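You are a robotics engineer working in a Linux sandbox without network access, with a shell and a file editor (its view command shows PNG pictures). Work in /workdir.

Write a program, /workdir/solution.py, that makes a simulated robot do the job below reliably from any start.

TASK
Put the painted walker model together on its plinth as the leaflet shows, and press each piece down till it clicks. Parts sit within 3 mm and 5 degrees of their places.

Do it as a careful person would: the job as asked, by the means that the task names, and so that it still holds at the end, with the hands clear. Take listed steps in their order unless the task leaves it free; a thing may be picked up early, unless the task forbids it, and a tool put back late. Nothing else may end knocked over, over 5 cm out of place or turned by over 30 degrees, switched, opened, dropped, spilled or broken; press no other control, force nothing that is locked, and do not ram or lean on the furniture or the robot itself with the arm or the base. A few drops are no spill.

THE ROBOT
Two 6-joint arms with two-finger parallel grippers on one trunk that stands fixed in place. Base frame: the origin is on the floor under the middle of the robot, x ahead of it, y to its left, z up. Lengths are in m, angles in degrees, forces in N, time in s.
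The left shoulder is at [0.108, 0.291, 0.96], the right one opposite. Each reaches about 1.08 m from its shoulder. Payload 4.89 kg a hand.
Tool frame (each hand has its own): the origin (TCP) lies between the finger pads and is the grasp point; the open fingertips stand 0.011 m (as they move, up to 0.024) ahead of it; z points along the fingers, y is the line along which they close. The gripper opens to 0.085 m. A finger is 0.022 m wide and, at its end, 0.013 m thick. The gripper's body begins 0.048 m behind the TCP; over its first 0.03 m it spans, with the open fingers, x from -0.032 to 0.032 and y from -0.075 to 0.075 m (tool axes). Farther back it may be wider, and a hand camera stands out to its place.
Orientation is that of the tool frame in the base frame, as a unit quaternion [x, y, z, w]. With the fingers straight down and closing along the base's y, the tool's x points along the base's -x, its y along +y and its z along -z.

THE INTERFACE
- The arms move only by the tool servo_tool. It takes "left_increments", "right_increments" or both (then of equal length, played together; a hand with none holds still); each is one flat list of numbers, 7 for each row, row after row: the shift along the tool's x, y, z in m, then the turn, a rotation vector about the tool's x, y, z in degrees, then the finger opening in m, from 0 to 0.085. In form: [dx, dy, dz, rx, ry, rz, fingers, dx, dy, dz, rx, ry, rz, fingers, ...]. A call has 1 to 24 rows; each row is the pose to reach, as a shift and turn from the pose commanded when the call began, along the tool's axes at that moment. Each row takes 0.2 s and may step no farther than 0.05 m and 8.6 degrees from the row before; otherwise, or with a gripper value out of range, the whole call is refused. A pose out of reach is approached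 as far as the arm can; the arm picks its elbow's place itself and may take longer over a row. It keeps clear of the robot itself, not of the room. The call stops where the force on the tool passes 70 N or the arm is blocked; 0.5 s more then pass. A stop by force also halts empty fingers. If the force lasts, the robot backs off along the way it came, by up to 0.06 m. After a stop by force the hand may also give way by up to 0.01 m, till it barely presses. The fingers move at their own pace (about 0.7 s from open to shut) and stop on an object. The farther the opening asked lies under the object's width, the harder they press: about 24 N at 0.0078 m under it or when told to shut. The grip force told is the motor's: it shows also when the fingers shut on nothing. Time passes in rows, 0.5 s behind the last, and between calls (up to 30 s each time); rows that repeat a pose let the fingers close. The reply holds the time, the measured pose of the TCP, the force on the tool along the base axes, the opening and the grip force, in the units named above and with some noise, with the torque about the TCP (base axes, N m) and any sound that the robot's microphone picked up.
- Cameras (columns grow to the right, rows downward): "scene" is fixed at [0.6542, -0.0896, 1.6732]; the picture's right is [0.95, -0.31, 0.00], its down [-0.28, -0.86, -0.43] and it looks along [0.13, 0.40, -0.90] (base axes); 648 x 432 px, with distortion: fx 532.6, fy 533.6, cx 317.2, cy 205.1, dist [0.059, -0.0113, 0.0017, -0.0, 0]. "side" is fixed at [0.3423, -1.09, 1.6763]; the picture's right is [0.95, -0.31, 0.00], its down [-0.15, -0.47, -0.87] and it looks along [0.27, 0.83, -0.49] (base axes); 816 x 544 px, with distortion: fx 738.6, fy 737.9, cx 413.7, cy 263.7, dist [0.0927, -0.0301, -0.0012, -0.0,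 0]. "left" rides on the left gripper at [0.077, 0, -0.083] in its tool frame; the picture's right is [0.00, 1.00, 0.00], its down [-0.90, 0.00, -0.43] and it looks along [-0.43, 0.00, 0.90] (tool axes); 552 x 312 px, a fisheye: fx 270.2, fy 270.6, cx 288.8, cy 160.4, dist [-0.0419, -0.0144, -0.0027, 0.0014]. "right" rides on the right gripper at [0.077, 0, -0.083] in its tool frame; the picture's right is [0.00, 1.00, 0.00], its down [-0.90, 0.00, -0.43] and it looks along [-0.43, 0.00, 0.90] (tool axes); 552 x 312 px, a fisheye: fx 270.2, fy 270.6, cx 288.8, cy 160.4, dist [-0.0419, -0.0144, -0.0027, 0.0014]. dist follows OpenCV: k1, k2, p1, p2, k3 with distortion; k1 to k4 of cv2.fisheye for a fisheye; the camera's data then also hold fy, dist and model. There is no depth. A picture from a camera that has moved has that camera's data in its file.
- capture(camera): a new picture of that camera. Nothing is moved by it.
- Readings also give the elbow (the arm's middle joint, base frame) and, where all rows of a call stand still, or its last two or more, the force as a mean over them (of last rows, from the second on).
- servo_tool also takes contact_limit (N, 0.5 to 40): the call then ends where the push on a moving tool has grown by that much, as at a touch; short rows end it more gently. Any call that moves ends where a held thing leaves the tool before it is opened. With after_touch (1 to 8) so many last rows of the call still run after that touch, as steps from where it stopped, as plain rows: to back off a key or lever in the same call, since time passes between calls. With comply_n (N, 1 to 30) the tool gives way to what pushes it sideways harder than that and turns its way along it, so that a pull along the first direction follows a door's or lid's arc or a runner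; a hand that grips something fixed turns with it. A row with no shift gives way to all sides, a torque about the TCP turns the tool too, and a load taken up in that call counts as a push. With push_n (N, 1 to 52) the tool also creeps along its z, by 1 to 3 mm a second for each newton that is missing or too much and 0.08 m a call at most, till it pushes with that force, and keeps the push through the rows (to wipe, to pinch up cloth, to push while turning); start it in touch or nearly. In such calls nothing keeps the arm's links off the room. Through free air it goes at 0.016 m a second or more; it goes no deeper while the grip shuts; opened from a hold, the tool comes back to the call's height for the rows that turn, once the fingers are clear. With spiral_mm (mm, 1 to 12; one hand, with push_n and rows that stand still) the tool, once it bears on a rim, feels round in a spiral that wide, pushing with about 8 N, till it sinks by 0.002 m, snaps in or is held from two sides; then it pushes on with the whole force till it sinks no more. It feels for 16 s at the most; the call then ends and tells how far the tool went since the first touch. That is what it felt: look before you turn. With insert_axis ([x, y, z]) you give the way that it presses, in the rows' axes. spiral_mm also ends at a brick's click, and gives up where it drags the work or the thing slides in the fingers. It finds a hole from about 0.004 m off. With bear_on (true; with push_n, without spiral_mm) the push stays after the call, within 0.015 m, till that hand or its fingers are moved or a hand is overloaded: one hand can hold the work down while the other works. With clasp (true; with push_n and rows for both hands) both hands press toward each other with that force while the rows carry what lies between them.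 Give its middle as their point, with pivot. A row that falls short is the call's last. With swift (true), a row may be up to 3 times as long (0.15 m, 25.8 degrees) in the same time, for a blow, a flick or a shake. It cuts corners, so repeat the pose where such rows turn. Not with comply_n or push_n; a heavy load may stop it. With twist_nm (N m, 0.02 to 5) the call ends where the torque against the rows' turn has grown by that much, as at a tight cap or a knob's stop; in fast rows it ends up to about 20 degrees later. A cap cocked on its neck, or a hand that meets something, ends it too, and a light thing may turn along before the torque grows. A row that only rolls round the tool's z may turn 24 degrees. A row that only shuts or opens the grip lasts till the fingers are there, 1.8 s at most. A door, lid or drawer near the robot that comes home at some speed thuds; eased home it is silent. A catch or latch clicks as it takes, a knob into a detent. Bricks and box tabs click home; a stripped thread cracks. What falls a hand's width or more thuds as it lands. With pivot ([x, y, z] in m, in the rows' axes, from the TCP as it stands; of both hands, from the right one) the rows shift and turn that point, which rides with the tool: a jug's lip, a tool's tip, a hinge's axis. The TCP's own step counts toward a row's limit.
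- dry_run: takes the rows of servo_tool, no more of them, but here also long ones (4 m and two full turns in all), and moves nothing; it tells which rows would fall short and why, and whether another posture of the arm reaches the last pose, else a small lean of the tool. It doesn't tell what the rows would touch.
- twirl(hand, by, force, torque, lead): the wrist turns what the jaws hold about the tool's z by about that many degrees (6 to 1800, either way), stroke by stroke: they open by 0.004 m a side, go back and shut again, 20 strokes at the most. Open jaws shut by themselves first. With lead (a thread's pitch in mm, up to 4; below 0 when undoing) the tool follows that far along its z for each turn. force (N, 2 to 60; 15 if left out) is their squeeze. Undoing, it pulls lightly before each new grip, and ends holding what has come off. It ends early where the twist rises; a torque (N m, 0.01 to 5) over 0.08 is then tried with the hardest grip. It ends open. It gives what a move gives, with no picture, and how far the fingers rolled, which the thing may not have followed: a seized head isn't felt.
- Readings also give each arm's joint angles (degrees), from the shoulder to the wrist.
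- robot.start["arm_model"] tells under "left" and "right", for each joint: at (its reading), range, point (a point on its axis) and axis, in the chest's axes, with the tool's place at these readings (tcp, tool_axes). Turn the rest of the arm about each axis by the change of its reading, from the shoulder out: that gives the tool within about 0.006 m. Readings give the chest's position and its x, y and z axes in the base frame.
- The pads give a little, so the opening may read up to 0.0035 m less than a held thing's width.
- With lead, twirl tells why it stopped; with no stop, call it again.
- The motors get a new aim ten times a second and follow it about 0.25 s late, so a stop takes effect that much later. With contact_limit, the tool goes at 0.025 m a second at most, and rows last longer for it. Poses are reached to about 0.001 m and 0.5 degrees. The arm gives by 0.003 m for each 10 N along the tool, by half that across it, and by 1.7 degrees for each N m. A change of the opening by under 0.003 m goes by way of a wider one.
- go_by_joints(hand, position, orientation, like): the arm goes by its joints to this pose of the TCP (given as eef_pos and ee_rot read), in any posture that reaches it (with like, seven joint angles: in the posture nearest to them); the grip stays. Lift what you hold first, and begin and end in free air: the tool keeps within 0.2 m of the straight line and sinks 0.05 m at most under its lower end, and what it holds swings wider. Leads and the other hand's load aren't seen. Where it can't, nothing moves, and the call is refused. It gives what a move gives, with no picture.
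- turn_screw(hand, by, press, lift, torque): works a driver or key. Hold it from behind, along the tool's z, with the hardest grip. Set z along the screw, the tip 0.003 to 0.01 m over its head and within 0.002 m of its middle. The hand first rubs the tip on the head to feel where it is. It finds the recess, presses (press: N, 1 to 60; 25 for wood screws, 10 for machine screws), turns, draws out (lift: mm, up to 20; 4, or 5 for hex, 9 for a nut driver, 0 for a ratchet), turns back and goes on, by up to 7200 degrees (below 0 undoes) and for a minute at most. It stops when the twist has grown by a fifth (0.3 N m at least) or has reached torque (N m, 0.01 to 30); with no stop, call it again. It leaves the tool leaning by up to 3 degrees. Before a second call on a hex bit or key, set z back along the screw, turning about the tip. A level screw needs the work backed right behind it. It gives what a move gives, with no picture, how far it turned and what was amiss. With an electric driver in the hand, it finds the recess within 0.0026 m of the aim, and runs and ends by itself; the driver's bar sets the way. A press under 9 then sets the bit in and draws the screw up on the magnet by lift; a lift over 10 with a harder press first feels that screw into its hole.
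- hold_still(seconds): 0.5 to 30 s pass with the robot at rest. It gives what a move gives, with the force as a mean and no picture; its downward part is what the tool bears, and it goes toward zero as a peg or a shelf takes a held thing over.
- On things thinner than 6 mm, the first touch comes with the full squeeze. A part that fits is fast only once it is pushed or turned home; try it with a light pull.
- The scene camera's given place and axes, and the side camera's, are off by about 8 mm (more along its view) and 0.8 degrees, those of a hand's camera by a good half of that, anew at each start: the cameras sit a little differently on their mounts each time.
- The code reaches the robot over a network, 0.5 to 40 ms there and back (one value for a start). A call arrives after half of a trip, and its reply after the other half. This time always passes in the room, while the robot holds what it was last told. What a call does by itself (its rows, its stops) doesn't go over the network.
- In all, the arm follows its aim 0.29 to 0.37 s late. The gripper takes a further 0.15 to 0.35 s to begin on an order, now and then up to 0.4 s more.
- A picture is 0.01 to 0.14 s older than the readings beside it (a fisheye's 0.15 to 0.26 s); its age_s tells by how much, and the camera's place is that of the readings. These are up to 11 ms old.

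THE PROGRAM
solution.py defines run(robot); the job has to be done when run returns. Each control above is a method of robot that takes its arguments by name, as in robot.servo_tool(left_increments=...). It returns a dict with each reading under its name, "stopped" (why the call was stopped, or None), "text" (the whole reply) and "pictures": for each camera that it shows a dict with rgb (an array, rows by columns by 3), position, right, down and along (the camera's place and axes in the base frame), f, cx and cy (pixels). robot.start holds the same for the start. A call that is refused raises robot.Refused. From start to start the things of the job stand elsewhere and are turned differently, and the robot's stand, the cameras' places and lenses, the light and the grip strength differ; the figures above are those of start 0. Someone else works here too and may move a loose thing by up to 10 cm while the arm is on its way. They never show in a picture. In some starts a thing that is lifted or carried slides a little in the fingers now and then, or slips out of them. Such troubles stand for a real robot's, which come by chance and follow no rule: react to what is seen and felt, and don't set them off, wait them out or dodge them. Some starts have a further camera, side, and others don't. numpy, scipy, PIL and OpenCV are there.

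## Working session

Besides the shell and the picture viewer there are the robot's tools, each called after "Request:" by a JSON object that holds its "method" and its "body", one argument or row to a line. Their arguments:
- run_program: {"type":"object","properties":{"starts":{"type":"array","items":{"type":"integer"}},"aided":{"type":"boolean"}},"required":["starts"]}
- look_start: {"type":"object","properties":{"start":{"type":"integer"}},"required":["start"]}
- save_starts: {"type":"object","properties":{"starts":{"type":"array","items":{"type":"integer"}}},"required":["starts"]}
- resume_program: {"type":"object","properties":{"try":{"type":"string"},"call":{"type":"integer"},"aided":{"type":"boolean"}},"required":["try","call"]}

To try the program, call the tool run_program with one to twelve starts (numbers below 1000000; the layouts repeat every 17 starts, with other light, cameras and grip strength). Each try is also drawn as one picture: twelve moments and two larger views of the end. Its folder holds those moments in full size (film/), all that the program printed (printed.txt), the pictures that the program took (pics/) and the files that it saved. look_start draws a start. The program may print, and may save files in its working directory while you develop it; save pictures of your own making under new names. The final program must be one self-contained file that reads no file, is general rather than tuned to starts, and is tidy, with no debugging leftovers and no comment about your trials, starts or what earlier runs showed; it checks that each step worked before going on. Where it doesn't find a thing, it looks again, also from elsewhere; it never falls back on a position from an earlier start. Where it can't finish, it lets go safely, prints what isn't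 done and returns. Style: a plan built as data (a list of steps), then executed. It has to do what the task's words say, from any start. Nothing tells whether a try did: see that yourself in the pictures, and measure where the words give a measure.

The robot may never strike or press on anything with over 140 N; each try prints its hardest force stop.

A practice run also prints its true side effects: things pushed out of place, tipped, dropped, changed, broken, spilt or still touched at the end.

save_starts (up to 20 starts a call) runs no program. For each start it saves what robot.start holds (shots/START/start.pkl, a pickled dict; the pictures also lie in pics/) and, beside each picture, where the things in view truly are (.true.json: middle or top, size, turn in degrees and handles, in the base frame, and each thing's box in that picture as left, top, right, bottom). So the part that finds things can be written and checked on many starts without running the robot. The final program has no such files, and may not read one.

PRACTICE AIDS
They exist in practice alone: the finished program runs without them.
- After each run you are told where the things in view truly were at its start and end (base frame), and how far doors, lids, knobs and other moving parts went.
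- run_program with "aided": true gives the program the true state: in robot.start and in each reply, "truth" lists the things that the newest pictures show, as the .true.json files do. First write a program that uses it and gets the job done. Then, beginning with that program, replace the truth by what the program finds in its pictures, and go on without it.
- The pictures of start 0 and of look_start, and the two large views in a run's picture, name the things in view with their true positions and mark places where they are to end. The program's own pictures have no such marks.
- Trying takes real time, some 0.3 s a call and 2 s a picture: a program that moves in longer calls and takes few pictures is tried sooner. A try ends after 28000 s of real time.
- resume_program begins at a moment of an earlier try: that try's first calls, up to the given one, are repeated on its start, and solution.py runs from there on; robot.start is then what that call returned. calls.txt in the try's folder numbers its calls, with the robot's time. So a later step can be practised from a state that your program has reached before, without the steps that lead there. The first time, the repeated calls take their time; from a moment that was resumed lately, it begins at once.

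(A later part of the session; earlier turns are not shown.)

```bash
cd /workdir && cat src/60_find.py src/70_arm.py
```

```text
# --------------------------------------------------------------------------------------
# Finding things
# --------------------------------------------------------------------------------------

# Each paint: redness and its spread, yellowness and its spread, brightness when facing up.
PAINTS = {
    "sand": (18, 6, 35, 7, 150), "brown": (14, 9, 16, 11, 95), "clay": (37, 8, 45, 8, 105),
    "blue": (-19, 10, -42, 16, 145), "red": (88, 22, 53, 14, 105), "yellow": (20, 12, 76, 17, 185),
    "green": (-19, 7, 25, 8, 112), "cream": (8, 6, 22, 8, 205), "orange": (52, 16, 75, 16, 160),
    "cyan": (-25, 12, -17, 14, 150), "black": (2, 6, 2, 7, 76), "grille": (20, 10, 52, 20, 130),
    "iron": (-1, 6, 2, 7, 95), "steel": (2, 6, 4, 7, 160), "stud": (1, 6, 4, 7, 205),
    "copper": (46, 12, 49, 13, 140), "white": (1, 5, 2, 6, 260), "brass": (19, 10, 55, 18, 125),
    "mat": (-2, 4, 0, 4, 195), "wood": (16, 4, 31, 5, 150),
}


def tones(rgb):
    """Redness, yellowness and log brightness."""
    r, g, b = np.moveaxis(rgb, -1, 0)
    light = (r + g + b) / 3
    return 100 * (r - g) / (light + 20), 100 * ((r + g) / 2 - b) / (light + 20), np.log(light + 1)


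def likeness(tone, paint, facing_up):
    """From 0 to 1: how much these tones look like the paint, on a top (1) or on a side (0)."""
    red, red_spread, yellow, yellow_spread, light = PAINTS[paint]
    shade = np.abs(tone[2] - np.log(light * (0.55 + 0.45 * facing_up), dtype=np.float32))
    return np.exp(-0.5 * (((tone[0] - red) / red_spread) ** 2 + ((tone[1] - yellow) / yellow_spread) ** 2
                          + (np.maximum(shade - 0.15, 0) / 0.3) ** 2))


def streaks(image, faint):
    """Cosine and sine of twice the direction in which the image changes; near 0 where it is faint."""
    dx, dy = (cv2.Sobel(image, -1, *order, scale=1 / 8) for order in ((1, 0), (0, 1)))
    xx, yy, xy = (cv2.transform(product, np.ones((1, 3))) for product in (dx * dx, dy * dy, dx * dy))
    return np.dstack([xx - yy, 2 * xy]) / (xx + yy + faint ** 2)[..., None]


def rate(shape, T, views, others):
    """From 0 to 1: how well the pictures show this shape's edges and paints at the pose T."""
    edges, colours = np.zeros(2), {}
    for view in views:
        points, ways, weights = edges_in(view, shape, T, others)
        if not len(points):
            continue
        sharpness = (200 / norm(apply(T, shape.middle) - view.eye)) ** 2
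        pixels = view.project(points)
        u, v = unit(view.project(points + 0.1 * ways) - pixels).T
        response = (read(view.streaks, pixels[None])[0] * np.c_[v * v - u * u, -2 * u * v]).sum(1)
        edges += sharpness * np.array([weights @ response, weights.sum()])

        points, faces = shape.skin(apply(inv(T), view.eye), max(2, shape.radius / 16))
        shown = view.shows(apply(T, points), others)
        if shown.any():
            tone = np.array(tones(read(view.smooth, view.project(apply(T, points[shown]))[None])[0]))
            paints, up = shape.paints[faces[shown]], np.clip(shape.normals[faces[shown]] @ T[2, :3], 0, 1)
            for paint in set(paints):
                own = paints == paint
                sums = np.array([likeness(tone[:, own], paint, up[own]).sum(), own.sum()])
                colours[paint] = colours.get(paint, 0) + sharpness * sums
    if not colours:
        return 0.0
    matched, area = np.array(list(colours.values())).T
    colour = np.exp(np.average(np.log(0.05 + 0.95 * matched / area), weights=np.sqrt(area)))
    return float(np.sqrt(max(edges[0] / edges[1], 0) * colour))


class Overview:
    """Pictures merged on level slices over a stretch of the table, to search it densely."""

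    def __init__(self, views, site, half_size, pitch=2.0):
        self.views, self.axes, self.pitch, self.slices = views, pose(rotation=site[:3, :3]), pitch, {}
        self.grid = apply(site, lattice(*(np.arange(-half, half, pitch) for half in half_size), [0])[:, :, 0])

    def slice(self, level):
        """For the slice at this height: the merged streaks, and the cells, shares and tones of
        the samples that the views give of it. Near and steep views count the most."""
        if level not in self.slices:
            images, weights = [], []
            for view in self.views:
                pixels, rays = view.project(self.grid + level * Z), view.eye - self.grid - level * Z
                quality = rays[..., 2] / np.einsum("...i,...i", rays, rays)
                weights.append(read(view.free, pixels, cv2.INTER_NEAREST) * quality * quality * quality)
                images.append(read(view.smooth, pixels))
            shares = (np.array(weights) / (sum(weights) + 1e-15)).astype(np.float32)
            merged = sum(share[..., None] * streaks(image, 8) for share, image in zip(shares, images))
            counts = shares > 0.08
            cells = (np.flatnonzero(counts) % shares[0].size).astype(np.int32)
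            self.slices[level] = merged, cells, shares[counts], tones(np.array(images)[counts])
        return self.slices[level]

    def paint(self, level, paint, facing_up):
        merged, cells, shares, tone = self.slice(level)
        sums = np.bincount(cells, shares * likeness(tone, paint, facing_up), merged.size // 2)
        return sums.astype(np.float32).reshape(merged.shape[:2])

    def guesses(self, shape, rest, turns, count):
        """The likeliest poses of a shape that lies as `rest` says, turned by up to `turns` degrees."""
        (spots, paints, ups), (marks, ways) = template(shape, rest)
        rim = int(2 * shape.radius / self.pitch)

        def padded(image):
            return cv2.copyMakeBorder(image, rim, rim, rim, rim, cv2.BORDER_CONSTANT)

        def shifted(image, point):
            a, b = rim + np.round(point[:2] / self.pitch).astype(int)
            return image[a:a + self.grid.shape[0], b:b + self.grid.shape[1]]

        keys = [(4 * round(spot[2] / 4), paint, up) for spot, paint, up in zip(spots, paints, ups)]
        paint_maps = {key: padded(self.paint(*key)) for key in set(keys)}
        levels = [4 * round(mark[2] / 4) for mark in marks]
        edge_maps = {level: cv2.split(padded(self.slice(level)[0])) for level in set(levels)}
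        yaws = np.arange(0, max(turns, 1), min(15, 150 * self.pitch / shape.radius))
        scores = []
        for yaw in yaws:
            R = turn(yaw * Z)
            colour = sum(shifted(paint_maps[key], spot) for key, spot in zip(keys, apply(R, spots)))
            edge = sum(shifted(edge_maps[level][0], mark) * float(u * u - v * v)
                       - shifted(edge_maps[level][1], mark) * float(2 * u * v)
                       for level, mark, (u, v, _) in zip(levels, apply(R, marks), apply(R, ways)))
            scores.append(colour * np.maximum(edge, 0) / (len(spots) * len(marks)))
        scores, found = np.array(scores), []
        while len(found) < count and scores.max() > 0:
            k, a, b = np.unravel_index(scores.argmax(), scores.shape)
            found.append((scores[k, a, b], pose(self.grid[a, b]) @ self.axes @ turn(yaws[k] * Z) @ rest.pose))
            gap = np.abs(yaws - yaws[k])
            scores[np.minimum(gap, turns - gap) < 35, max(a - 6, 0):a + 7, max(b - 6, 0):b + 7] = 0
        return found


@cache
def template(shape, rest):
    """Some points on a lying shape's paints and on its edges, as they show from above."""
    lying = Shape([moved(rest.pose, solid) for solid in shape.solids])
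    eyes = lying.middle + 400 * np.array([Z] + [apply(turn(a * Z), (0.5, 0, 0.87)) for a in range(15, 360, 60)])
    spots, faces = map(np.concatenate, zip(*(lying.skin(eye, lying.radius / 14) for eye in eyes)))
    _, paint, amount = np.unique(lying.paints[faces], return_inverse=True, return_counts=True)
    order = np.argsort(paint, kind="stable")
    i = order[spread(amount[paint[order]] ** -0.3, 48)]
    marks, ways, weights = lying.outline(lying.middle + 2000 * Z)
    j = spread(weights, 48)
    return ((spots[i], lying.paints[faces[i]], (lying.normals[faces[i], 2] > 0.7).astype(int)),
            (marks[j], unit(ways[j] * (1, 1, 0))))


def spread(weights, count):
    """So many indices, evenly spread by weight."""
    return np.searchsorted(np.cumsum(weights), (np.arange(count) + 0.5) / count * weights.sum())


ON_TABLE = 4, 4, 0.01, 0.01, 0.01, 8
ASKEW = 4, 4, 2, 6, 6, 8


@dataclass(eq=False)
class Sighting:
    """A pose at which the pictures may show a part, how far that may be off, and how well they do."""
    kind: Kind
    pose: np.ndarray
    doubt: tuple = ON_TABLE
    rating: float = 0

    @property
    def middle(self):
        return apply(self.pose, self.kind.shape.middle)

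    def agrees(self, T, shift, degrees):
        """Whether the part at the pose T would be within so many mm and degrees of this one."""
        between = inv(T) @ self.pose
        spin = bearing(between[:3, 0]) + self.kind.period / 2
        spin = spin % self.kind.period - self.kind.period / 2 if self.kind.period else 0
        return norm(between[:3, 3]) < shift and max(angle(between[:3, 2], Z), abs(spin)) < degrees

    def overlaps(self, shape, T):
        if norm(self.middle - apply(T, shape.middle)) > self.kind.shape.radius + shape.radius:
            return False
        return np.mean(shape.clearance(apply(inv(T) @ self.pose, self.kind.shape.cloud[::5])) < 0) > 0.03

    def examine(self, views, others, starts=around(0, 0)):
        """Refine the pose and the rating with the nearest views."""
        views = sorted((view for view in views if view.shows(self.middle[None], others)[0]),
                       key=lambda view: norm(view.eye - self.middle))[:4]
        self.pose = align(self.kind.shape, self.pose, views, others, self.doubt, starts=starts)
        self.rating = rate(self.kind.shape, self.pose, views, others)
        return self


def clutter_in(views, site, half_size):
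    """Points above the table that every view shows as busy: things that are not of the kit."""
    grid = apply(site, lattice(*(np.arange(-half, half, 4) for half in half_size), np.arange(12, 70, 8)))
    seen = busy = 0
    for view in views:
        pixels = view.project(grid.reshape(len(grid), -1, 3))
        free = read(view.free, pixels, cv2.INTER_NEAREST)
        seen, busy = seen + free, busy + free * read(view.busy, pixels, cv2.INTER_NEAREST)
    return grid[np.cumprod(((seen > 1) & (busy == seen)).reshape(grid.shape[:3]), 2) > 0]


# --------------------------------------------------------------------------------------
# The arms
# --------------------------------------------------------------------------------------

DOWN = turn(180 * Y)
LENS_SLANT = 25.5
LENS = pose((77, 0, -83)) @ turn(-LENS_SLANT * Y)


def raised(T, by):
    return pose(by * Z) @ T


def backed(T, by):
    return T @ pose(-by * Z)


class Slipped(Exception):
    """The part has left the fingers."""


@dataclass
class Load:
    """What a hand holds: its shape, its pose in the tool's frame and its width between the pads."""
    shape: Shape
    hold: np.ndarray
    width: float


class Arm:
    """One arm with its gripper and camera, and its latest readings."""

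    def __init__(self, robot, side):
        self.robot, self.side = robot, side
        self.sign = 1 if side == "left" else -1
        self.shoulder = 1000 * np.asarray(robot.start["chest position"]) + (60, 420 * self.sign, 0)
        self.sounds = ""
        self.note(robot.start)
        self.opening, self.load = 85, None
        self.lens = inv(self.tool) @ camera_pose(robot.start["pictures"][side])
        self.mount, self.balance = None, 1

    def note(self, reply):
        rotation = Rotation.from_quat(reply[f"{self.side}_ee_rot"]).as_matrix()
        self.tool = pose(1000 * np.asarray(reply[f"{self.side}_eef_pos"]), rotation)
        self.width = 1000 * reply[f"{self.side}_grip_width"]
        self.force = np.asarray(reply[f"{self.side}_contact_force"])
        self.sounds += "".join(line for line in reply["text"].splitlines() if line.startswith("heard"))

    def posture(self, T):
        """For a pose of the tool: how much reach is to spare, and the angle of the last joint."""
        wrist = backed(T, 242)[:3, 3] - self.shoulder
        swing = np.arctan2(wrist[1], wrist[0]) + self.sign * np.arcsin(min(134 / norm(wrist[:2]), 1))
        hinge = np.array([-np.sin(swing), np.cos(swing), 0])
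        link = unit(np.cross(T[:3, 2], hinge))
        return 817 - norm(wrist - 100 * link + 134 * self.sign * hinge), bearing((-link @ T[:3, 0], link @ T[:3, 1]))

    def reaches(self, T, spare=2):
        reach, roll = self.posture(T)
        return reach >= spare and abs(roll) < 168

    def within_reach(self, T):
        """The same pose, drawn toward the shoulder if it lies too far out."""
        short = max(2 - self.posture(T)[0], 0)
        return pose(1.1 * short * unit((self.shoulder - T[:3, 3]) * (1, 1, 0))) @ T

    def facing(self, point, heading=0, lean=0):
        """The tool at a point with its fingers down, leaning away from the shoulder, then turned."""
        return pose(point) @ turn((bearing(point - self.shoulder) + heading) * Z) @ turn(-lean * Y) @ DOWN

    def line(self, start, goal, pace=44):
        """Poses from start to goal that begin and end slowly and keep the last joint in its range."""
        roll = self.posture(goal)[1] - self.posture(start)[1]
        swing = untwist(inv(start) @ goal @ turn(-roll * Z))[3:]
        shift = goal[:3, 3] - start[:3, 3]
        count = int(np.ceil(max(norm(shift) / pace, norm(swing + roll * Z) / 7.8, 0.1)))
        speeds = np.r_[0.5, np.ones(count - 1), 0.4, 0.1] if pace > 10 and count > 1 else np.ones(count)
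        return [self.within_reach(pose(shift * s) @ start @ turn(swing * s) @ turn(roll * s * Z))
                for s in np.cumsum(speeds) / speeds.sum()]

    def move(self, *goals, pace=44, rest=0, **options):
        """Go through these poses, `pace` mm a row, and rest some rows. Tells why it stopped, if it did."""
        corners = [self.tool, *goals]
        poses = [T for start, goal in zip(corners, goals) for T in self.line(start, goal, pace)]
        poses += [corners[-1]] * rest
        origin = self.tool
        for first in range(0, len(poses), 22):
            batch = poses[first:first + 22]
            rows = [np.r_[untwist(inv(origin) @ T), self.opening] / (1000, 1000, 1000, 1, 1, 1, 1000) for T in batch]
            reply = self.robot.servo_tool(**{f"{self.side}_increments": np.ravel(rows).tolist()}, **options)
            self.note(reply)
            if self.load and (self.width < self.load.width - 6 or "left the tool" in (reply["stopped"] or "")):
                self.load = None
                raise Slipped
            if reply["stopped"]:
                return reply["stopped"]
            origin = batch[-1]
        return None

    def settle(self, goal, slack):
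        """Correct the tool's place till it reads within `slack` of the goal."""
        for _ in range(3):
            if norm(self.tool[:2, 3] - goal[:2, 3]) < slack and abs(self.tool[2, 3] - goal[2, 3]) < 0.8:
                break
            self.move(goal, rest=1)

    def set_fingers(self, opening):
        self.opening = min(opening, 85)
        self.move(rest=5)

    def look(self):
        picture = self.robot.capture(camera=self.side)["pictures"][self.side]
        tool = pose(self.tool[:3, 3], (camera_pose(picture) @ inv(self.lens))[:3, :3])
        view = View(picture, tool @ self.lens, (gripper(int(np.clip(self.width, 0, 85))), tool), self.balance)
        if self.mount is not None:
            view.remount(self.mount)
        return view

    def vantages(self, point, distance, heading, slant):
        """Poses from which the camera sees a point, those most like the wish first."""
        options = sorted(itertools.product(range(-150, 151, 25), range(-25, 66, 10)),
                         key=lambda option: abs(option[0] - heading) + 3 * abs(option[1] - slant))
        for h, s in options:
            T = self.facing(point, h, s - LENS_SLANT) @ turn(-LENS_SLANT * Y) @ pose(-distance * Z) @ inv(LENS)
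            if self.reaches(T, 15):
                yield T
```

```bash
cd /workdir && cat src/80_room.py
```

```text
# --------------------------------------------------------------------------------------
# Taking hold
# --------------------------------------------------------------------------------------

LEANS = (0, 12, -12, 24, -24, 35, -35, 45, -45, 55, -55)


@dataclass
class Grasp:
    """A way to move a piece: the tool's pose and opening to take it, and those to leave it."""
    cost: float
    arm: Arm
    width: float
    take: np.ndarray
    opening: float
    leave: np.ndarray = None
    release: float = None


def stands(T):
    return angle(T[:3, 2], Z) < 10


def lowest(shape, T):
    return apply(T, shape.corners)[:, 2].min()


def handholds(kind, T, leans=LEANS):
    """Ways to hold a part that stands at T: the tool's poses that come to the same, the width
    between the pads, and a cost."""
    for grip, flip, lean in itertools.product(kind.grips, (0, 180) if kind.period else (0,), leans):
        for bite in (5 + min(abs(lean) / 7, 6), 4)[:1 + (abs(lean) > 40)]:
            tilt = np.radians(abs(lean))
            pads = pose((grip.x, grip.y, grip.low + bite * np.cos(tilt) + 11 * np.sin(tilt)))
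            hold = backed(pads @ turn((grip.bearing - 90 + flip) * Z) @ turn(lean * Y) @ DOWN, fingertip(grip.width) - bite)
            yield [T @ twin @ hold for twin in kind.twins], grip.width, abs(lean) / 12 + 2 * kind.grips.index(grip) + 2 * (bite == 4)


def pinches(kind, T):
    """The same for a fallen part: across it, along the level line about which it has toppled."""
    cloud, centroid = apply(T, kind.shape.cloud), apply(T, kind.shape.centroid)
    floor = lowest(kind.shape, T) + 1.5
    ways = [T[:3, :3] @ turn(yaw * Z)[:3, 0] for yaw in range(0, 360, 90 if kind.period else 15)]
    flattest = min(abs(way[2]) for way in ways)
    for way, lean, along in itertools.product(ways, LEANS, (-12, -6, 0, 8, 16)):
        if abs(way[2]) > flattest + 0.1:
            continue
        x = unit(np.cross(way, -Z))
        tips = pose(centroid + along * T[:3, 2], np.c_[x, way, np.cross(x, way)]) @ turn(lean * Y) @ pose(8 * Z)
        tips = raised(tips, max(floor - apply(tips, lattice((-11, 11), (-30, 30), [0]))[..., 2].min(), 0))
        local = apply(inv(tips), cloud)
        beside = np.maximum(np.abs(local[:, 0]) - 11, local[:, 2])
        surely, maybe = local[beside < -2], local[beside < 2]
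        if len(surely) < 12 or local[:, 2].min() < -55:
            continue
        low, high = surely[:, 1].min(), surely[:, 1].max()
        left, right = surely[surely[:, 1] < low + 1.5], surely[surely[:, 1] > high - 1.5]
        askew = cKDTree(left[:, ::2]).query(right[:, ::2])[0].min()
        vague = np.ptp(maybe[:, 1]) - (high - low)
        if askew < 4 and vague < 3 and high - low < 82:
            tool = tips @ pose((0, (low + high) / 2, -fingertip(high - low)))
            yield [tool], high - low, abs(lean) / 24 + vague + norm(apply(inv(tips), centroid)[::2] + (0, 8)) / 5


def righting(shape, hold, width):
    """How to set a held part on the table at the origin, as upright as the hand allows: the
    tool's pose, and a cost for the tilt and the fall that are left."""
    centred = pose(-shape.middle * (1, 1, 0))
    tool, hand = centred @ inv(hold), whole_hand(int(width))
    clear = np.where(hand.corners[:, 2] < -30, 7, 1.1)
    options = []
    for most in (40, 48, 56, 64):
        tilt = max(angle(tool[:3, 2], -Z) - most, 0)
        back = turn(tilt * unit(np.cross(tool[:3, 2], -Z)))
        part = lowest(shape, back @ centred)
        fall = max(part - (apply(back @ tool, hand.corners)[:, 2] - clear).min(), 0)
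        options.append((raised(back @ tool, fall - part), tilt / 2 + 1.5 * fall + (angle((back @ tool)[:3, 2], -Z) / 40) ** 2))
    return min(options, key=lambda option: option[1])


# --------------------------------------------------------------------------------------
# What is known of the room, and how to move in it
# --------------------------------------------------------------------------------------

@dataclass(eq=False)
class Piece:
    """A part of the kit. Its pose is None unless it is known to lie loose; `near` is where
    to look for it first."""
    kind: Kind
    place: np.ndarray
    pose: np.ndarray = None
    rating: float = 0
    near: np.ndarray = None
    fitted: bool = False

    def lose(self, near):
        self.pose, self.near, self.fitted = None, near, False


@cache
def model_of(pieces):
    return Shape(PLINTH.shape.solids + [moved(piece.place, solid) for piece in pieces for solid in piece.kind.shape.solids])


class Room:
    def __init__(self):
        self.plinth = None
        self.pieces = [Piece(kind, pose(place)) for kind, place in LEAFLET]
        self.clutter = np.zeros((0, 3))
        self.table = None

    @property
    def level(self):
        return self.plinth[2, 3]

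    @property
    def model(self):
        """The shape of the plinth with all that is fitted on it."""
        return model_of(tuple(piece for piece in self.pieces if piece.fitted))

    def seat(self, piece):
        return self.plinth @ piece.place

    def loose(self, but=None):
        return [(piece.kind.shape, piece.pose) for piece in self.pieces if piece.pose is not None and piece is not but]

    def things(self, but=None):
        """The (shape, pose) of all that is in a known place."""
        fitted = [(piece.kind.shape, self.seat(piece)) for piece in self.pieces if piece.fitted and piece is not but]
        return [(PLINTH.shape, self.plinth), *fitted, *self.loose(but)]

    def points(self, but=None):
        return np.concatenate([apply(T, shape.cloud) for shape, T in self.things(but)])

    def set_clutter(self, points):
        self.clutter = points[cKDTree(self.points()[:, :2]).query(points[:, :2])[0] > 9]

    @staticmethod
    def gaps(shape, T, points, far):
        """The distances of those points from a shape that are nearer than `far`."""
        local = apply(inv(T), points)
        local = local[((local > shape.corners.min(0) - far) & (local < shape.corners.max(0) + far)).all(1)]
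        gaps = shape.clearance(local)
        return gaps[gaps < far]

    def strain(self, arm, T, opening, points):
        """How awkward it is to bring the tool to a pose with this opening; inf if it can't be."""
        hand = whole_hand(int(opening))
        if not arm.reaches(T) or apply(T, hand.corners[hand.corners[:, 2] < -30])[:, 2].min() < self.level + 6:
            return np.inf
        gap = min(self.gaps(hand, backed(T, back), points, 7).min(initial=7) for back in (0, 22, 45))
        if gap < 0.5:
            return np.inf
        reach, roll = arm.posture(T)
        clutter = len(self.gaps(hand, T, self.clutter, 3))
        return (7 - gap) ** 2 / 8 + max(1 - reach / 20, 0) + abs(roll) / 200 + min(np.sqrt(clutter) / 2, 6)

    def easiest(self, arm, poses, width, margins, points):
        """Of some poses of the tool, and margins beside the part: the least strain, its pose and opening."""
        best = np.inf, None, None
        for T in sorted(poses, key=lambda T: abs(arm.posture(T)[1])):
            for rank, margin in enumerate(margins):
                if rank + abs(arm.posture(T)[1]) / 200 < best[0]:
                    opening = min(width + 2 * margin, 85)
                    best = min(best, (rank + self.strain(arm, T, opening, points), T, opening), key=lambda b: b[0])
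        return best

    def takes(self, arm, piece, holds):
        """Those holds on a piece that the arm can come to."""
        points = self.points(but=piece)
        for poses, width, cost in holds:
            near = points[norm(points - poses[0][:3, 3], axis=1) < 330]
            strain, take, opening = self.easiest(arm, poses, width, (9, 5, 2.5), near)
            if strain < np.inf:
                yield Grasp(cost + strain + 3 * (opening < width + 6), arm, width, take, opening)

    def fitting(self, arm, piece, T):
        """The best way to take a piece from T straight to its seat, if there is one."""
        points, grasps = self.points(but=piece), []
        for grasp in self.takes(arm, piece, handholds(piece.kind, T, LEANS[:3])) if stands(T) else ():
            poses = [self.seat(piece) @ twin @ inv(T) @ grasp.take for twin in piece.kind.twins]
            strain, grasp.leave, grasp.release = self.easiest(arm, poses, grasp.width, (5, 2.5), points)
            grasp.cost += strain + angle(grasp.take[:3, 2], -Z) / 3
            grasps += [grasp] * (grasp.leave is not None)
        return min(grasps, key=lambda grasp: grasp.cost, default=None)

    def free_spots(self, fitter, piece, near):
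        """Places well inside the table where a piece can wait within the fitting arm's reach."""
        spots = apply(self.plinth, lattice(np.arange(-400, 400, 15), np.arange(-100, 400, 15), [0]).reshape(-1, 3))
        inside = -(spots[:, :2] @ self.table[:, :2].T + self.table[:, 2]).max(1)
        crowd = cKDTree(np.r_[self.points(but=piece), self.clutter][:, :2])
        shape = piece.kind.shape
        space = crowd.query(spots[:, :2])[0] - norm((shape.corners - shape.middle)[:, :2], axis=1).max()
        reach = np.array([fitter.posture(fitter.facing(spot + 40 * Z))[0] for spot in spots])
        appeal = np.minimum(space, 40) + np.minimum(inside, 50) / 2 + np.minimum(reach, 50) / 5
        appeal -= norm(spots - near, axis=1) / 40
        appeal[(space < 8) | (inside < 0) | (reach < 20)] = -np.inf
        for _ in range(6):
            if appeal.max() > -np.inf:
                spot = spots[appeal.argmax()]
                appeal[norm(spots - spot, axis=1) < 40] = -np.inf
                yield spot

    def shifting(self, arms, piece):
        """The best way to stand a piece on a free spot from which the first arm can fit it."""
        kind, T, options = piece.kind, piece.pose, []
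        holds = list(handholds(kind, T) if stands(T) else pinches(kind, T))
        for arm in arms:
            for grasp in self.takes(arm, piece, holds):
                tool, cost = righting(kind.shape, inv(grasp.take) @ T, grasp.width)
                grasp.cost += cost + 6 * arms.index(arm)
                options.append((grasp, tool))
        options.sort(key=lambda option: option[0].cost)
        points = self.points(but=piece)
        for (grasp, tool), spot in itertools.product(options[:10], self.free_spots(arms[0], piece, T[:3, 3])):
            poses = [pose(spot) @ turn(yaw * Z) @ tool for yaw in range(0, 360, 30)]
            _, grasp.leave, grasp.release = self.easiest(grasp.arm, poses, grasp.width, (8, 4), points)
            if grasp.leave is not None:
                left = grasp.leave @ inv(grasp.take) @ T
                if not stands(left) or self.fitting(arms[0], piece, left):
                    return grasp
        return None

    def route(self, arm, goal, margin):
        """The corners of a way to the goal: up, across and down, no higher than it need be."""
        bodies = [(whole_hand(int(np.clip(max(arm.opening, arm.width), 0, 85))), np.eye(4))]
        bodies += [(arm.load.shape, arm.load.hold)] if arm.load else []
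        points = np.r_[self.points(), self.clutter[::3]]

        def clear(T):
            return all(lowest(shape, T @ hold) > self.level + 11 + margin and not len(self.gaps(shape, T @ hold, points, margin))
                       for shape, hold in bodies)

        for height in min(arm.tool[2, 3], goal[2, 3]) + np.arange(0, 260, 15):
            first, last = (arm.within_reach(raised(T, max(height - T[2, 3], 0))) for T in (arm.tool, goal))
            if all(map(clear, [first, last, *arm.line(first, last, 20)])):
                break
        return first, last
```

```bash
cd /workdir && cat src/90_job.py
```

```text
# --------------------------------------------------------------------------------------
# The job
# --------------------------------------------------------------------------------------

# Heading, slant and distance of the looks at the plinth; places beside it to look at.
PLINTH_TOUR = (0, 5, 220), (-50, 45, 190), (-100, 25, 220), (-150, 5, 190), (50, 25, 190), (100, 10, 220), (150, 35, 190)
TABLE_TOUR = (-230, 0), (-230, 210), (-20, 230), (170, 210), (170, 0), (-20, 80)
AROUND = (-140, 25), (-50, 25), (0, 0), (50, 25), (140, 25)
OUTSKIRTS = (-360, 0), (-360, 210), (0, -60), (320, 100)

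# Where to try beside the aim, in the tool's axes, when a part stands on the rim of its stud.
NUDGES = (0, 0), (0, 0), (1.5, 0), (-1.5, 0), (0, 1.3), (0, -1.3), (3, 0), (-3, 0)
TRIES = 9


class Stuck(Exception):
    """A step can't be done."""


def share_out(sightings, pieces):
    """Give each piece the best sighting of its kind that no better one overlaps. Also tells
    which sightings leave a doubt: weak ones, and those that have a close rival."""
    chosen, doubtful = {}, []
    ranking = sorted(sightings, key=lambda sighting: -sighting.rating)
    for sighting in ranking:
        waiting = [piece for piece in pieces if piece.kind is sighting.kind and piece not in chosen]
        if waiting and not any(sighting.overlaps(other.kind.shape, other.pose) for other in chosen.values()):
            chosen[waiting[0]] = sighting
    for best in chosen.values():
        rivals = [rival for rival in ranking
                  if rival.kind is best.kind and rival.rating > best.rating - 0.12 and rival not in chosen.values()
                  and not rival.agrees(best.pose, 6, 20)
                  and not any(rival.overlaps(other.kind.shape, other.pose) for other in chosen.values() if other is not best)]
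        if rivals or best.rating < 0.42:
            doubtful += [best, *rivals[:1]]
    return chosen, doubtful


class Job:
    def __init__(self, robot):
        self.robot, self.room = robot, Room()
        self.arms = [Arm(robot, side) for side in ("left", "right")]
        self.survey_views, self.lookalikes = [], []

    @property
    def fitter(self):
        return self.arms[0]

    # Moving and looking

    def park(self, arm):
        home = pose(arm.shoulder + (390, 30 * arm.sign, 140)) @ DOWN
        if norm(arm.tool[:3, 3] - home[:3, 3]) > 20:
            arm.move(arm.within_reach(raised(arm.tool, max(home[2, 3] - 80 - arm.tool[2, 3], 0))), home)

    def go(self, arm, goal, land=True):
        """Travel through free air to the goal, or to above it, with the other arm out of the way."""
        self.park(self.arms[arm is self.fitter])
        for margin in (14, 60):
            first, last = self.room.route(arm, goal, margin)
            if not arm.move(first, first, last, last, *[goal] * land, rest=2):
                return
            #@ LOG('bump', tool=arm.tool, goal=goal)
            arm.move(arm.within_reach(raised(arm.tool, 40)))
        raise Stuck("the arm's way is blocked")

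    def look_at(self, arm, point, distance, heading=0, slant=15):
        points, hand = self.room.points(), whole_hand(int(arm.opening))
        for T in arm.vantages(point, distance, heading, slant):
            if lowest(hand, T) > self.room.level + 90 * bool(arm.load) + 50 and not len(Room.gaps(hand, T, points, 20)):
                self.go(arm, T)
                return arm.look()
        return self.look_at(arm, point, distance + 40, heading, slant) if distance < 700 else arm.look()

    def look_over(self, places):
        return [self.look_at(self.fitter, apply(self.room.plinth, (x, y, 20)), 260) for x, y in places]

    # Finding the plinth

    def spot_plinth(self, pictures):
        """Where the room's cameras seem to show the plinth, the likeliest first."""
        sightings = []
        for view in (View(pictures[name]) for name in ("scene", "side") if name in pictures):
            guesses = Overview([view], pose((700, 0, 740)), (400, 800), 4).guesses(PLINTH.shape, UPRIGHT, 360, 3)
            sightings += [Sighting(PLINTH, T, (6, 6, 20, 0.01, 0.01, 5)).examine([view], []) for _, T in guesses]
        return sorted(sightings, key=lambda sighting: -sighting.rating)[:3]

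    def confirm_plinth(self, rough):
        """Look at the plinth from close by, with the arm that reaches it best."""
        self.room.plinth = rough.pose
        self.arms.sort(key=lambda arm: -arm.posture(arm.facing(rough.middle))[0])
        view = self.look_at(self.fitter, rough.middle, 230, 0, 5)
        overviews = (Overview([view], raised(rough.pose, level), (160, 160), 3) for level in (-15, 0, 15))
        sightings = [Sighting(PLINTH, T, (6, 6, 10, 0.01, 0.01, 5)).examine([view], [])
                     for overview in overviews for _, T in overview.guesses(PLINTH.shape, UPRIGHT, 360, 2)]
        best = max(sightings, key=lambda sighting: sighting.rating, default=rough)
        #@ LOG('plinth', rough=rough.pose, pose=best.pose, rating=best.rating)
        if best is rough or best.rating < 0.4:
            return False
        self.room.plinth = best.pose
        self.fitter.balance = white_balance([view], best.pose)
        return True

    def find_plinth(self):
        """Find the plinth, and true the fitting hand's camera on it."""
        room, pictures = self.room, self.robot.start["pictures"]
        for _ in range(3):
            if any(map(self.confirm_plinth, self.spot_plinth(pictures))):
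                views = [self.look_at(self.fitter, apply(room.plinth, SAND * Z), distance, heading, slant)
                         for heading, slant, distance in PLINTH_TOUR]
                correction = calibrate(views, room.plinth)
                if correction is not None:
                    self.fitter.mount, self.survey_views = correction[:6], views
                    room.plinth = align(PLINTH.shape, raised(room.plinth, correction[6]), views, [], ON_TABLE, starts=around(4, 2))
                    #@ LOG('calibrated', correction=correction, plinth=room.plinth, side=self.fitter.side, balance=self.fitter.balance)
                    return
            for arm in self.arms:
                self.park(arm)
            pictures = {name: self.robot.capture(camera=name)["pictures"][name] for name in ("scene", "side") if name in pictures}
        raise Stuck("the plinth was not found")

    def track_model(self, views, others):
        """Follow small shifts of the model. Tells whether the views show it there."""
        room = self.room
        plinth = align(room.model, room.plinth, views, others, (2, 2, 0.01, 0.01, 0.01, 1), starts=around(3))
        rating = rate(room.model, plinth, views, others)
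        #@ LOG('model', was=room.plinth, plinth=plinth, rating=rating)
        if rating > 0.3:
            room.plinth = plinth
        return rating > 0.3

    def find_model(self):
        """Look for the model again, all round its last place."""
        room = self.room
        for heading in (0, 90, -90):
            views = [self.look_at(self.fitter, room.plinth[:3, 3], 380, heading + side, 15) for side in (-40, 40)]
            guesses = Overview(views, room.plinth, (180, 180), 3).guesses(PLINTH.shape, UPRIGHT, 360, 4)
            poses = [align(room.model, T, views, [], ON_TABLE, starts=around(4)) for T in [room.plinth] + [T for _, T in guesses]]
            ratings = [rate(room.model, T, views, []) for T in poses]
            #@ LOG('refound', was=room.plinth, plinth=poses[np.argmax(ratings)], rating=max(ratings))
            if max(ratings) > 0.3:
                room.plinth = poses[np.argmax(ratings)]
                return
        raise Stuck("the plinth was not found again")

    def true_camera(self, arm):
        """True the other hand's camera on the model, whose place is known."""
        room = self.room
        view = self.look_at(arm, apply(room.plinth, SAND * Z), 240)
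        seen = align(room.model, room.plinth, [view], room.loose(), (4, 4, 4, 0.5, 0.5, 0.5), view.pose, around(3, 3))
        arm.mount = untwist(inv(view.told) @ room.plinth @ inv(seen) @ view.pose)
        view.remount(arm.mount)
        arm.balance = white_balance([view], room.plinth)
        #@ LOG('calibrated', correction=arm.mount, plinth=room.plinth, side=arm.side, balance=arm.balance)

    # Finding the parts

    def sightings_of(self, kind, overviews, rests):
        """The likeliest places of a kind of part, lying in any of these ways."""
        known = self.room.things()
        guesses = [(score, rest, T) for overview in overviews for rest in rests
                   for score, T in overview.guesses(kind.shape, rest, kind.period if rest is UPRIGHT else 360, 8)]
        guesses.sort(key=lambda guess: -guess[0])
        likely = (Sighting(kind, T, ON_TABLE if rest is UPRIGHT else ASKEW) for score, rest, T in guesses if score > 0.25 * guesses[0][0])
        apart = (sighting for sighting in likely if not any(sighting.overlaps(*thing) for thing in known)
                 and all(norm(sighting.middle - point) > 10 for point in self.lookalikes))
        return [sighting.examine(overviews[0].views, known) for sighting in itertools.islice(apart, 24)]

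    def identify(self, pieces, sightings, views):
        """Share the sightings out among the pieces, with closer looks where there is a doubt."""
        for heading in (0, 100, -100):
            looked = []
            for point in (sighting.middle for sighting in share_out(sightings, pieces)[1]):
                if all(norm(point - other) > 40 for other in looked):
                    looked.append(point)
                    views.append(self.look_at(self.fitter, point, 180, heading, 30))
            for sighting in sightings:
                if any(norm(sighting.middle - point) < 60 for point in looked):
                    sighting.examine(views, self.room.things())
            #@ LOG('looked', n=len(looked))
        #@ for piece, sighting in share_out(sightings, pieces)[0].items(): LOG('found', name=piece.kind.name, pose=sighting.pose, rating=sighting.rating, rivals=sorted([(s.rating, s.pose) for s in sightings if s.kind is piece.kind], key=lambda r: -r[0])[:4])
        return share_out(sightings, pieces)[0]

    def find_parts(self):
        room, views = self.room, self.survey_views + self.look_over(TABLE_TOUR)
        site, half_size = room.plinth @ pose((0, 110, 0)), (410, 270)
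        overview = Overview(views, site, half_size)
        sightings = [sighting for kind in dict.fromkeys(piece.kind for piece in room.pieces)
                     for sighting in self.sightings_of(kind, [overview], [UPRIGHT])]
        for piece, sighting in self.identify(room.pieces, sightings, views).items():
            if sighting.rating > 0.3:
                piece.pose, piece.rating = sighting.pose, sighting.rating
        room.set_clutter(clutter_in(views, site, half_size))
        room.table = ConvexHull(room.points()[:, :2]).equations
        kit = cKDTree(room.points())
        if all(piece.pose is not None for piece in room.pieces):
            self.lookalikes = [sighting.middle for sighting in sightings
                               if sighting.rating > 0.3 and kit.query(sighting.middle)[0] > 25]

    def search_in(self, piece, views, site, half_size, least):
        """Look for a piece in these views, standing or fallen: on the table, the plinth or its stud."""
        room, kind = self.room, piece.kind
        overviews = [Overview(views, site, half_size), Overview(views, raised(room.plinth, SAND), (76, 60))]
        sightings = self.sightings_of(kind, overviews, [UPRIGHT, *kind.falls])
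        sightings += [Sighting(kind, raised(room.seat(piece), z), ASKEW).examine(views, room.things()) for z in (0, 3.5, 7)]
        best = self.identify([piece], sightings, views)[piece]
        if best.rating > least:
            piece.pose, piece.rating = best.pose, best.rating
            room.set_clutter(room.clutter)

    def search(self, piece):
        """Look for a lost piece from all round where it was last, then all over the table."""
        room, views = self.room, []
        if piece.near is not None:
            near = np.r_[piece.near[:2], room.level]
            views = [self.look_at(self.fitter, near, 280, heading, slant) for heading, slant in AROUND]
            self.track_model(views, room.loose())
            self.search_in(piece, views, pose(near), (150, 150), max(0.3, 0.7 * piece.rating))
        if piece.pose is None:
            views += self.look_over(TABLE_TOUR + OUTSKIRTS)
            self.search_in(piece, views, room.plinth @ pose((0, 110, 0)), (480, 270), 0.3)
        if piece.pose is None:
            raise Stuck(f"the {piece.kind.name} was not found")

    # Handling

    def pick_up(self, piece, grasp, trusting):
        """Take the piece, if it is still where it was seen. Tells whether the hand holds it."""
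        arm, kind, others = grasp.arm, piece.kind, self.room.things(but=piece)
        hold = inv(grasp.take) @ piece.pose
        if arm.mount is None:
            self.true_camera(arm)
        arm.opening = grasp.opening
        self.go(arm, arm.within_reach(backed(grasp.take, 65)))
        seen = Sighting(kind, piece.pose).examine([arm.look()], others, starts=around(4))
        #@ LOG('pregrasp', name=kind.name, was=piece.pose, pose=seen.pose, rating=seen.rating, expected=piece.rating, cost=grasp.cost, take=grasp.take, opening=grasp.opening, side=arm.side)
        there = seen.agrees(piece.pose, 4, 10) and seen.rating > 0.6 * piece.rating
        T = seen.pose if there else piece.pose
        piece.lose(T[:3, 3])
        if not (there or trusting):
            return False
        take = T @ inv(hold)
        if not arm.move(take, pace=5, rest=1, contact_limit=8):
            arm.settle(take, 1)
            arm.set_fingers(0)
            #@ LOG('closed', width=arm.width, expected=grasp.width, tool=arm.tool, take=take, force=arm.force)
            if abs(arm.width - grasp.width) < 4.5:
                T = align(kind.shape, T, [arm.look()], others, (2, 2, 0.2, 0.5, 0.5, 3) if stands(T) else (2, 2, 1, 3, 3, 3))
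                arm.load, arm.sounds = Load(kind.shape, inv(arm.tool) @ T, arm.width), ""
                #@ LOG('inhand', hold=arm.load.hold, planned=hold)
                return True
            arm.set_fingers(grasp.opening)
        #@ LOG('missed', tool=arm.tool, take=take, force=arm.force)
        arm.move(arm.within_reach(backed(take, 65)), pace=15)
        return False

    def check_hold(self, arm):
        """See whether the part has slid down in the fingers; gives the view."""
        view, load, across = arm.look(), arm.load, arm.tool[:3, 1]
        level = unit(np.cross(across, -Z))
        pads = pose(arm.tool[:3, 3], np.c_[level, across, np.cross(level, across)])
        slides = lattice([0], [0], (0, 2.5, 5, 7.5), [0], (-6, 0, 6), [0]).reshape(-1, 6)
        T = align(load.shape, arm.tool @ load.hold, [view], self.room.things(), (0.5, 0.5, 4, 1, 3, 2), pads, slides)
        #@ LOG('hover', hold=inv(arm.tool) @ T, before=load.hold, rating=rate(load.shape, T, [view], self.room.things()), width=arm.width)
        load.hold = inv(arm.tool) @ T
        return view

    def take_aim(self, arm):
        """See how the part sits in the fingers and where the model stands."""
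        view = self.check_hold(arm)
        return self.track_model([view], [(arm.load.shape, arm.tool @ arm.load.hold), *self.room.loose()])

    def let_go(self, arm, opening):
        arm.load = None
        arm.move(pose(arm.force * (0.15, 0.15, 0.3)) @ arm.tool)
        arm.set_fingers(opening)
        #@ LOG('released', tool=arm.tool, force=arm.force)
        arm.move(arm.within_reach(backed(arm.tool, 30)), pace=10)
        arm.move(arm.within_reach(backed(arm.tool, 35)), rest=2)

    def set_down(self, piece, arm, goal, opening):
        """Carry the held piece to a pose on the table and leave it there."""
        self.go(arm, raised(goal, 28) @ inv(arm.load.hold))
        self.check_hold(arm)
        leave = goal @ inv(arm.load.hold)
        if not arm.move(raised(leave, 5), pace=5, contact_limit=3):
            arm.move(raised(leave, -3), pace=1, contact_limit=3)
        #@ LOG('setdown', tool=arm.tool, leave=leave, force=arm.force)
        self.let_go(arm, opening)
        piece.lose(goal[:3, 3])
        if angle(goal[:3, 2], Z) < 1 and abs(goal[2, 3] - self.room.level) < 1:
            piece.pose = goal

    def press(self, arm, leave):
        """Press the held part down toward its seat. Tells whether it is home."""
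        if "snap" not in arm.sounds:
            arm.move(raised(leave, -3), pace=1, contact_limit=6)
            #@ LOG('touch', tool=arm.tool, leave=leave, force=arm.force, sounds=arm.sounds, width=arm.width)
        if "snap" not in arm.sounds and arm.tool[2, 3] - leave[2, 3] < 4:
            arm.move(raised(arm.tool, -8), pace=1, contact_limit=18)
            #@ LOG('press', tool=arm.tool, leave=leave, force=arm.force, sounds=arm.sounds, width=arm.width)
        return "snap" in arm.sounds or abs(arm.tool[2, 3] - leave[2, 3]) < 1.5

    def insert(self, arm, place):
        """Bring the held part to this pose on the plinth and press it home. Tells whether that worked."""
        def leave():
            return self.room.plinth @ place @ inv(arm.load.hold)

        if norm((arm.tool - leave())[:3, 3]) < STUD + 2 and self.press(arm, leave()):
            return True
        self.go(arm, raised(leave(), 25), land=False)
        if not self.take_aim(arm):
            self.find_model()
            self.go(arm, raised(leave(), 25), land=False)
        for nudge in NUDGES:
            arm.move(raised(leave(), 18), pace=5, rest=2, contact_limit=6)
            self.take_aim(arm)
            aim = leave() @ pose((*nudge, 0))
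            above = raised(aim, STUD + 1.5)
            if not arm.move(above, pace=4, rest=1, contact_limit=6):
                arm.settle(above, 0.45)
            #@ LOG('above', tool=arm.tool, leave=leave(), nudge=nudge)
            if self.press(arm, aim):
                return True
        return False

    def is_seated(self, arm, piece):
        """Whether the picture shows the piece at its place."""
        room, view = self.room, arm.look()
        self.track_model([view], room.loose())
        seen = Sighting(piece.kind, room.seat(piece), (1, 1, 1, 1, 1, 2)).examine([view], room.things(but=piece))
        #@ LOG('fitted', name=piece.kind.name, goal=room.seat(piece), seen=seen.pose, rating=seen.rating)
        return seen.rating > 0.25 and seen.agrees(room.seat(piece), 3, 5)

    def handle(self, piece, trusting):
        """Move a piece once: to its seat, or else to a spot from which that can be done."""
        room, origin = self.room, piece.pose
        fitting = room.fitting(self.fitter, piece, origin)
        grasp = fitting or room.shifting(self.arms, piece)
        if grasp is None:
            raise Stuck(f"the {piece.kind.name} can't be reached")
        arm, goal = grasp.arm, grasp.leave @ inv(grasp.take) @ origin
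        place = inv(room.plinth) @ goal
        #@ LOG('plan', name=piece.kind.name, fitting=bool(fitting), tilt=angle(origin[:3, 2], Z), left=angle(goal[:3, 2], Z), at=origin, to=goal, cost=grasp.cost)
        if not self.pick_up(piece, grasp, trusting):
            return
        try:
            if not fitting:
                self.set_down(piece, arm, goal, grasp.release)
            elif self.insert(arm, place):
                self.let_go(arm, grasp.release)
                piece.fitted = True
                if not self.is_seated(arm, piece):
                    piece.lose(goal[:3, 3])
            else:
                self.set_down(piece, arm, origin, grasp.opening)
        except Slipped:
            #@ LOG('slipped', tool=arm.tool, sounds=arm.sounds)
            piece.lose(arm.tool[:3, 3])
            arm.move(arm.within_reach(raised(arm.tool, 40)))

    def fit(self, piece):
        before = None
        for _ in range(TRIES):
            if piece.pose is None:
                self.search(piece)
            unmoved = before is not None and before.agrees(piece.pose, 3, 7)
            before = Sighting(piece.kind, piece.pose)
            self.handle(piece, trusting=unmoved)
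            if piece.fitted:
                return
        raise Stuck(f"the {piece.kind.name} did not click home")

    def inspect(self):
        room = self.room
        views = [self.look_at(self.fitter, apply(room.plinth, 90 * Z), 260, heading, 35) for heading in (-60, 60)]
        if not self.track_model(views, []):
            raise Stuck("the model does not look as the leaflet shows it")

    def leave_off(self):
        """Put down what is still held, and take the hands clear."""
        for arm in self.arms:
            if arm.load:
                with contextlib.suppress(Slipped):
                    fall = lowest(arm.load.shape, arm.tool @ arm.load.hold) - self.room.level
                    arm.move(raised(arm.tool, -fall - 3), pace=4, contact_limit=3)
                    self.let_go(arm, arm.width + 8)
            self.park(arm)


@dataclass
class Step:
    name: str
    action: callable
    arguments: tuple = ()


def make_plan(job):
    return [Step("find the plinth", job.find_plinth),
            Step("find the parts", job.find_parts),
            *[Step(f"fit the {piece.kind.name}", job.fit, (piece,)) for piece in job.room.pieces],
            Step("look the model over", job.inspect)]


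def run(robot):
    job = Job(robot)
    #@ globals()['JOB'] = job
    plan = make_plan(job)
    for number, step in enumerate(plan):
        try:
            step.action(*step.arguments)
        except (Stuck, robot.Refused) as reason:
            print(f"Stopped: {reason}. Not done: {', '.join(step.name for step in plan[number:])}.")
            break
    job.leave_off()
```

```bash
cd /workdir && cat dev/lib.py dev/rec_tail.py dev/build.py dev/odd.py; ls dev; ls runs | tail -30
```

```text
import glob, pickle, os, sys, time, json
_src = ''.join(open(f).read() for f in sorted(glob.glob('/workdir/src/[0-9]*.py')))
import re
open('/tmp/built.py', 'w').write(_src.replace('#@ globals', 'globals'))
sys.path.insert(0, '/tmp')
from built import *
np.set_printoptions(precision=2, suppress=True, linewidth=200)
def load(folder):
    log = pickle.load(open(folder + '/log.pkl', 'rb'))
    files = sorted(glob.glob(folder + '/pics/*.png'), key=lambda f: int(os.path.basename(f).split('_')[0]))
    rest = [f for f in files if not os.path.basename(f).startswith('000_')]
    for name, kw, o in log:
        for cam, p in o.get('pictures', {}).items():
            f = f'{folder}/pics/000_{cam}.png' if name == 'start' else rest.pop(0)
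            assert cam in f, (cam, f)
            p['file'] = f
    return log
def pic(p):
    if 'rgb' not in p: p['rgb'] = np.ascontiguousarray(cv2.imread(p['file'])[..., ::-1])
    return p
def tool_of(o, side): return pose(1000 * np.array(o[side + '_eef_pos']), Rotation.from_quat(o[side + '_ee_rot']).as_matrix())
def survey(st):
    log = load(f'/workdir/runs/{"008" if st < 12 else "009"}_start{st}')
    V = []; last = None
    for name, kw, o in log:
        if name == 'capture':
            cam = kw['camera']; p = pic(o['pictures'][cam])
            if cam == 'scene': V.append(View(p)); continue
            M = inv(tool_of(log[0][2], cam)) @ camera_pose(log[0][2]['pictures'][cam])
            tool = pose(tool_of(last, cam)[:3, 3], (camera_pose(p) @ inv(M))[:3, :3])
            V.append(View(p, tool @ M, (gripper(85), tool)))
        else: last = o
    return log[0][2], V[0], V[1:]
NAMES = {'walker plinth': (plinth(), 0), 'red leg': (leg('red'), 3), 'yellow leg': (leg('yellow'), 3), 'hip block': (hip(), 0), 'green torso': (torso(), .3),
  'cream cockpit': (cockpit(), -.6), 'black engine': (engine(), 0), 'copper exhaust pipe': (pipe(), 0), 'drill arm': (arm(-1), 21.6), 'claw arm': (arm(1), 21.3),
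  'red shoulder dome': (dome('red'), 0), 'yellow shoulder dome': (dome('yellow'), 0), 'white signal pod': (pod(), 0), 'radar dish': (dish(), 0)}
SH = {k: Shape(v[0]) for k, v in NAMES.items()}
def true_things(truth):
    return [(t['name'], pose(1000 * np.array(t['centre']) * [1, 1, 0] + 740 * Z) @ turn(t['yaw'] * Z) @ pose(NAMES[t['name']][1] * Y)) for t in truth if t['name'] in NAMES]
def draw(v, things, k=2, mask=False, col=(255, 0, 255)):
    im = cv2.resize(v.rgb[..., ::-1], None, fx=k, fy=k, interpolation=cv2.INTER_CUBIC)
    if mask:
        m = cv2.resize(v.free, None, fx=k, fy=k, interpolation=cv2.INTER_NEAREST) == 0
        im[m] = im[m] * 0.7 + (60, 30, 0)
    for s, T in things:
        P = edges_in(v, s, T, [t for t in things if t[1] is not T])[0]
        for u in (v.project(P) + .5) * k - .5 if len(P) else []: cv2.circle(im, tuple((u * 8).round().astype(int)), 6, col, -1, cv2.LINE_AA, 3)
    return im
def sheet(ims, w, f='/workdir/v/a.png'):
    ims = list(ims)
    while len(ims) % w: ims.append(np.zeros_like(ims[0]))
    cv2.imwrite(f, np.vstack([np.hstack(ims[i:i + w]) for i in range(0, len(ims), w)]))
def views_of(folder):
    """{log index: View} for the hand pictures of a job run, with its calibration"""
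    log = load(folder); E = pickle.load(open(folder + '/events.pkl', 'rb')); V = {}; last = log[0][2]
    cal = {d['side']: d for w, i, d in E if w == 'calibrated'}
    for i, (name, kw, o) in enumerate(log):
        if name == 'capture' and kw['camera'] in ('left', 'right'):
            cam = kw['camera']; V[i] = (o['pictures'][cam], cam, last)
        elif name != 'capture' and 'text' in o: last = o
    def get(i):
        p, cam, last = V[max(k for k in V if k <= i)]; pic(p)
        M = inv(tool_of(log[0][2], cam)) @ camera_pose(log[0][2]['pictures'][cam])
        tool = pose(tool_of(last, cam)[:3, 3], (camera_pose(p) @ inv(M))[:3, :3])
        v = View(p, tool @ M, (gripper(int(np.clip(1000 * last[cam + '_grip_width'], 0, 85))), tool), cal[cam]['balance'] if cam in cal else 1)
        if cam in cal: v.remount(cal[cam]['correction'])
        v.tool = tool
        return v
    return log, E, get


class _Rec:
    def __init__(s, robot):
        s._r = robot; s.start = robot.start; s.Refused = robot.Refused; s.log = [('start', {}, s._slim(robot.start))]
    def _slim(s, o):
        o = dict(o)
        if 'pictures' in o: o['pictures'] = {k: {a: b for a, b in v.items() if a != 'rgb'} for k, v in o['pictures'].items()}
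        return o
    def __getattr__(s, name):
        def f(**kw):
            try: o = getattr(s._r, name)(**kw)
            except s.Refused as e:
                s.log.append((name, kw, {'refused': str(e)})); raise
            s.log.append((name, kw, s._slim(o))); return o
        return f
_run = run
EVENTS = []
def LOG(what, **data):
    import time
    EVENTS.append((what, len(_R.log) - 1, dict(data, cpu=time.process_time())))
def run(robot):
    import pickle, traceback
    global _R
    r = _R = _Rec(robot)
    try: _run(r)
    except Exception: print(traceback.format_exc()[-900:])
    pickle.dump(r.log, open('log.pkl', 'wb'))
    pickle.dump(EVENTS, open('events.pkl', 'wb'))
import glob, re, sys
src = ''.join(open(f).read() for f in sorted(glob.glob('/workdir/src/[0-9]*.py')))
if 'final' in sys.argv:
    src = re.sub(r'(?m)^ *#@.*\n', '', src)
else:
    src = re.sub(r'(?m)^( *)#@ ', r'\1', src) + open('/workdir/dev/rec_tail.py').read()
    for extra in sys.argv[1:]: src += open(extra).read()
compile(src, 'solution.py', 'exec')
open('/workdir/solution.py', 'w').write(src)
print(src.count('\n'), 'lines')
"""one block per try: only the unusual events"""
from ev import *
for f in sorted(sum((glob.glob('/workdir/runs/'+a+'*') for a in sys.argv[1:]),[])):
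    if not os.path.exists(f+'/events.pkl'): print(f,'no events');continue
    L=list(lines(f));n=sum(w=='fitted' for i,w,d,s in L);name='';planned=False
    pr=open(f+'/printed.txt').read().strip()
    print('==',f[14:],'layout',int(f.split('start')[1])%17,'fitted',n,'calls',L[-1][0] if L else 0,'min model r %.2f'%min([d['rating'] for i,w,d,s in L if w=='model']+[1]),'min seat r %.2f'%min([d['rating'] for i,w,d,s in L if w=='fitted']+[1]),pr[-300:])
    for i,w,d,s in L:
        if w=='plan': name=d['name'];planned=True
        odd=(w in('bump','slipped','missed','refound','press') or w=='plan' and d['tilt']>1 or w=='found' and (planned or d['rating']<.4)
          or w=='hover' and (norm((d['hold']-d['before'])[:3,3])>1.8) or w=='touch' and 'snap' not in d['sounds']
          or w=='pregrasp' and (d['rating']<.65*d['expected'] or norm((d['pose']-d['was'])[:3,3])>2.5) or w=='model' and (d['rating']<.33 or norm((d['was']-d['plinth'])[:3,3])>2.5)
          or w=='fitted' and (d['rating']<.3 or norm((d['goal']-d['seen'])[:3,3])>2) or w=='calibrated' and planned or w=='closed' and abs(d['width']-d['expected'])>2.5)
        if odd: print('  ',i,w,'' if name in s else name,s[:150])
base.py
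build.py
calib.py
cam.py
crops.py
ev.py
find.pkl
fitm.py
fitted.json
fix11.npy
fix16.npy
geo.py
hov.py
leaf.py
leaflets.pkl
lib.py
models.py
odd.py
rec_tail.py
src_011
survey_fit.pkl
t_fall.py
t_find.py
t_fit.py
t_hand.py
t_hover.py
t_plan.py
t_plinth.py
008_start11
008_start2
008_start3
008_start4
008_start5
008_start6
008_start7
008_start8
008_start9
009_start12
009_start13
009_start14
009_start15
009_start16
010_start0
010_start11
010_start13
010_start2
011_start0
011_start11
011_start13
011_start2
012_start21
012_start22
012_start24
012_start25
012_start26
012_start27
012_start29
012_start30
```

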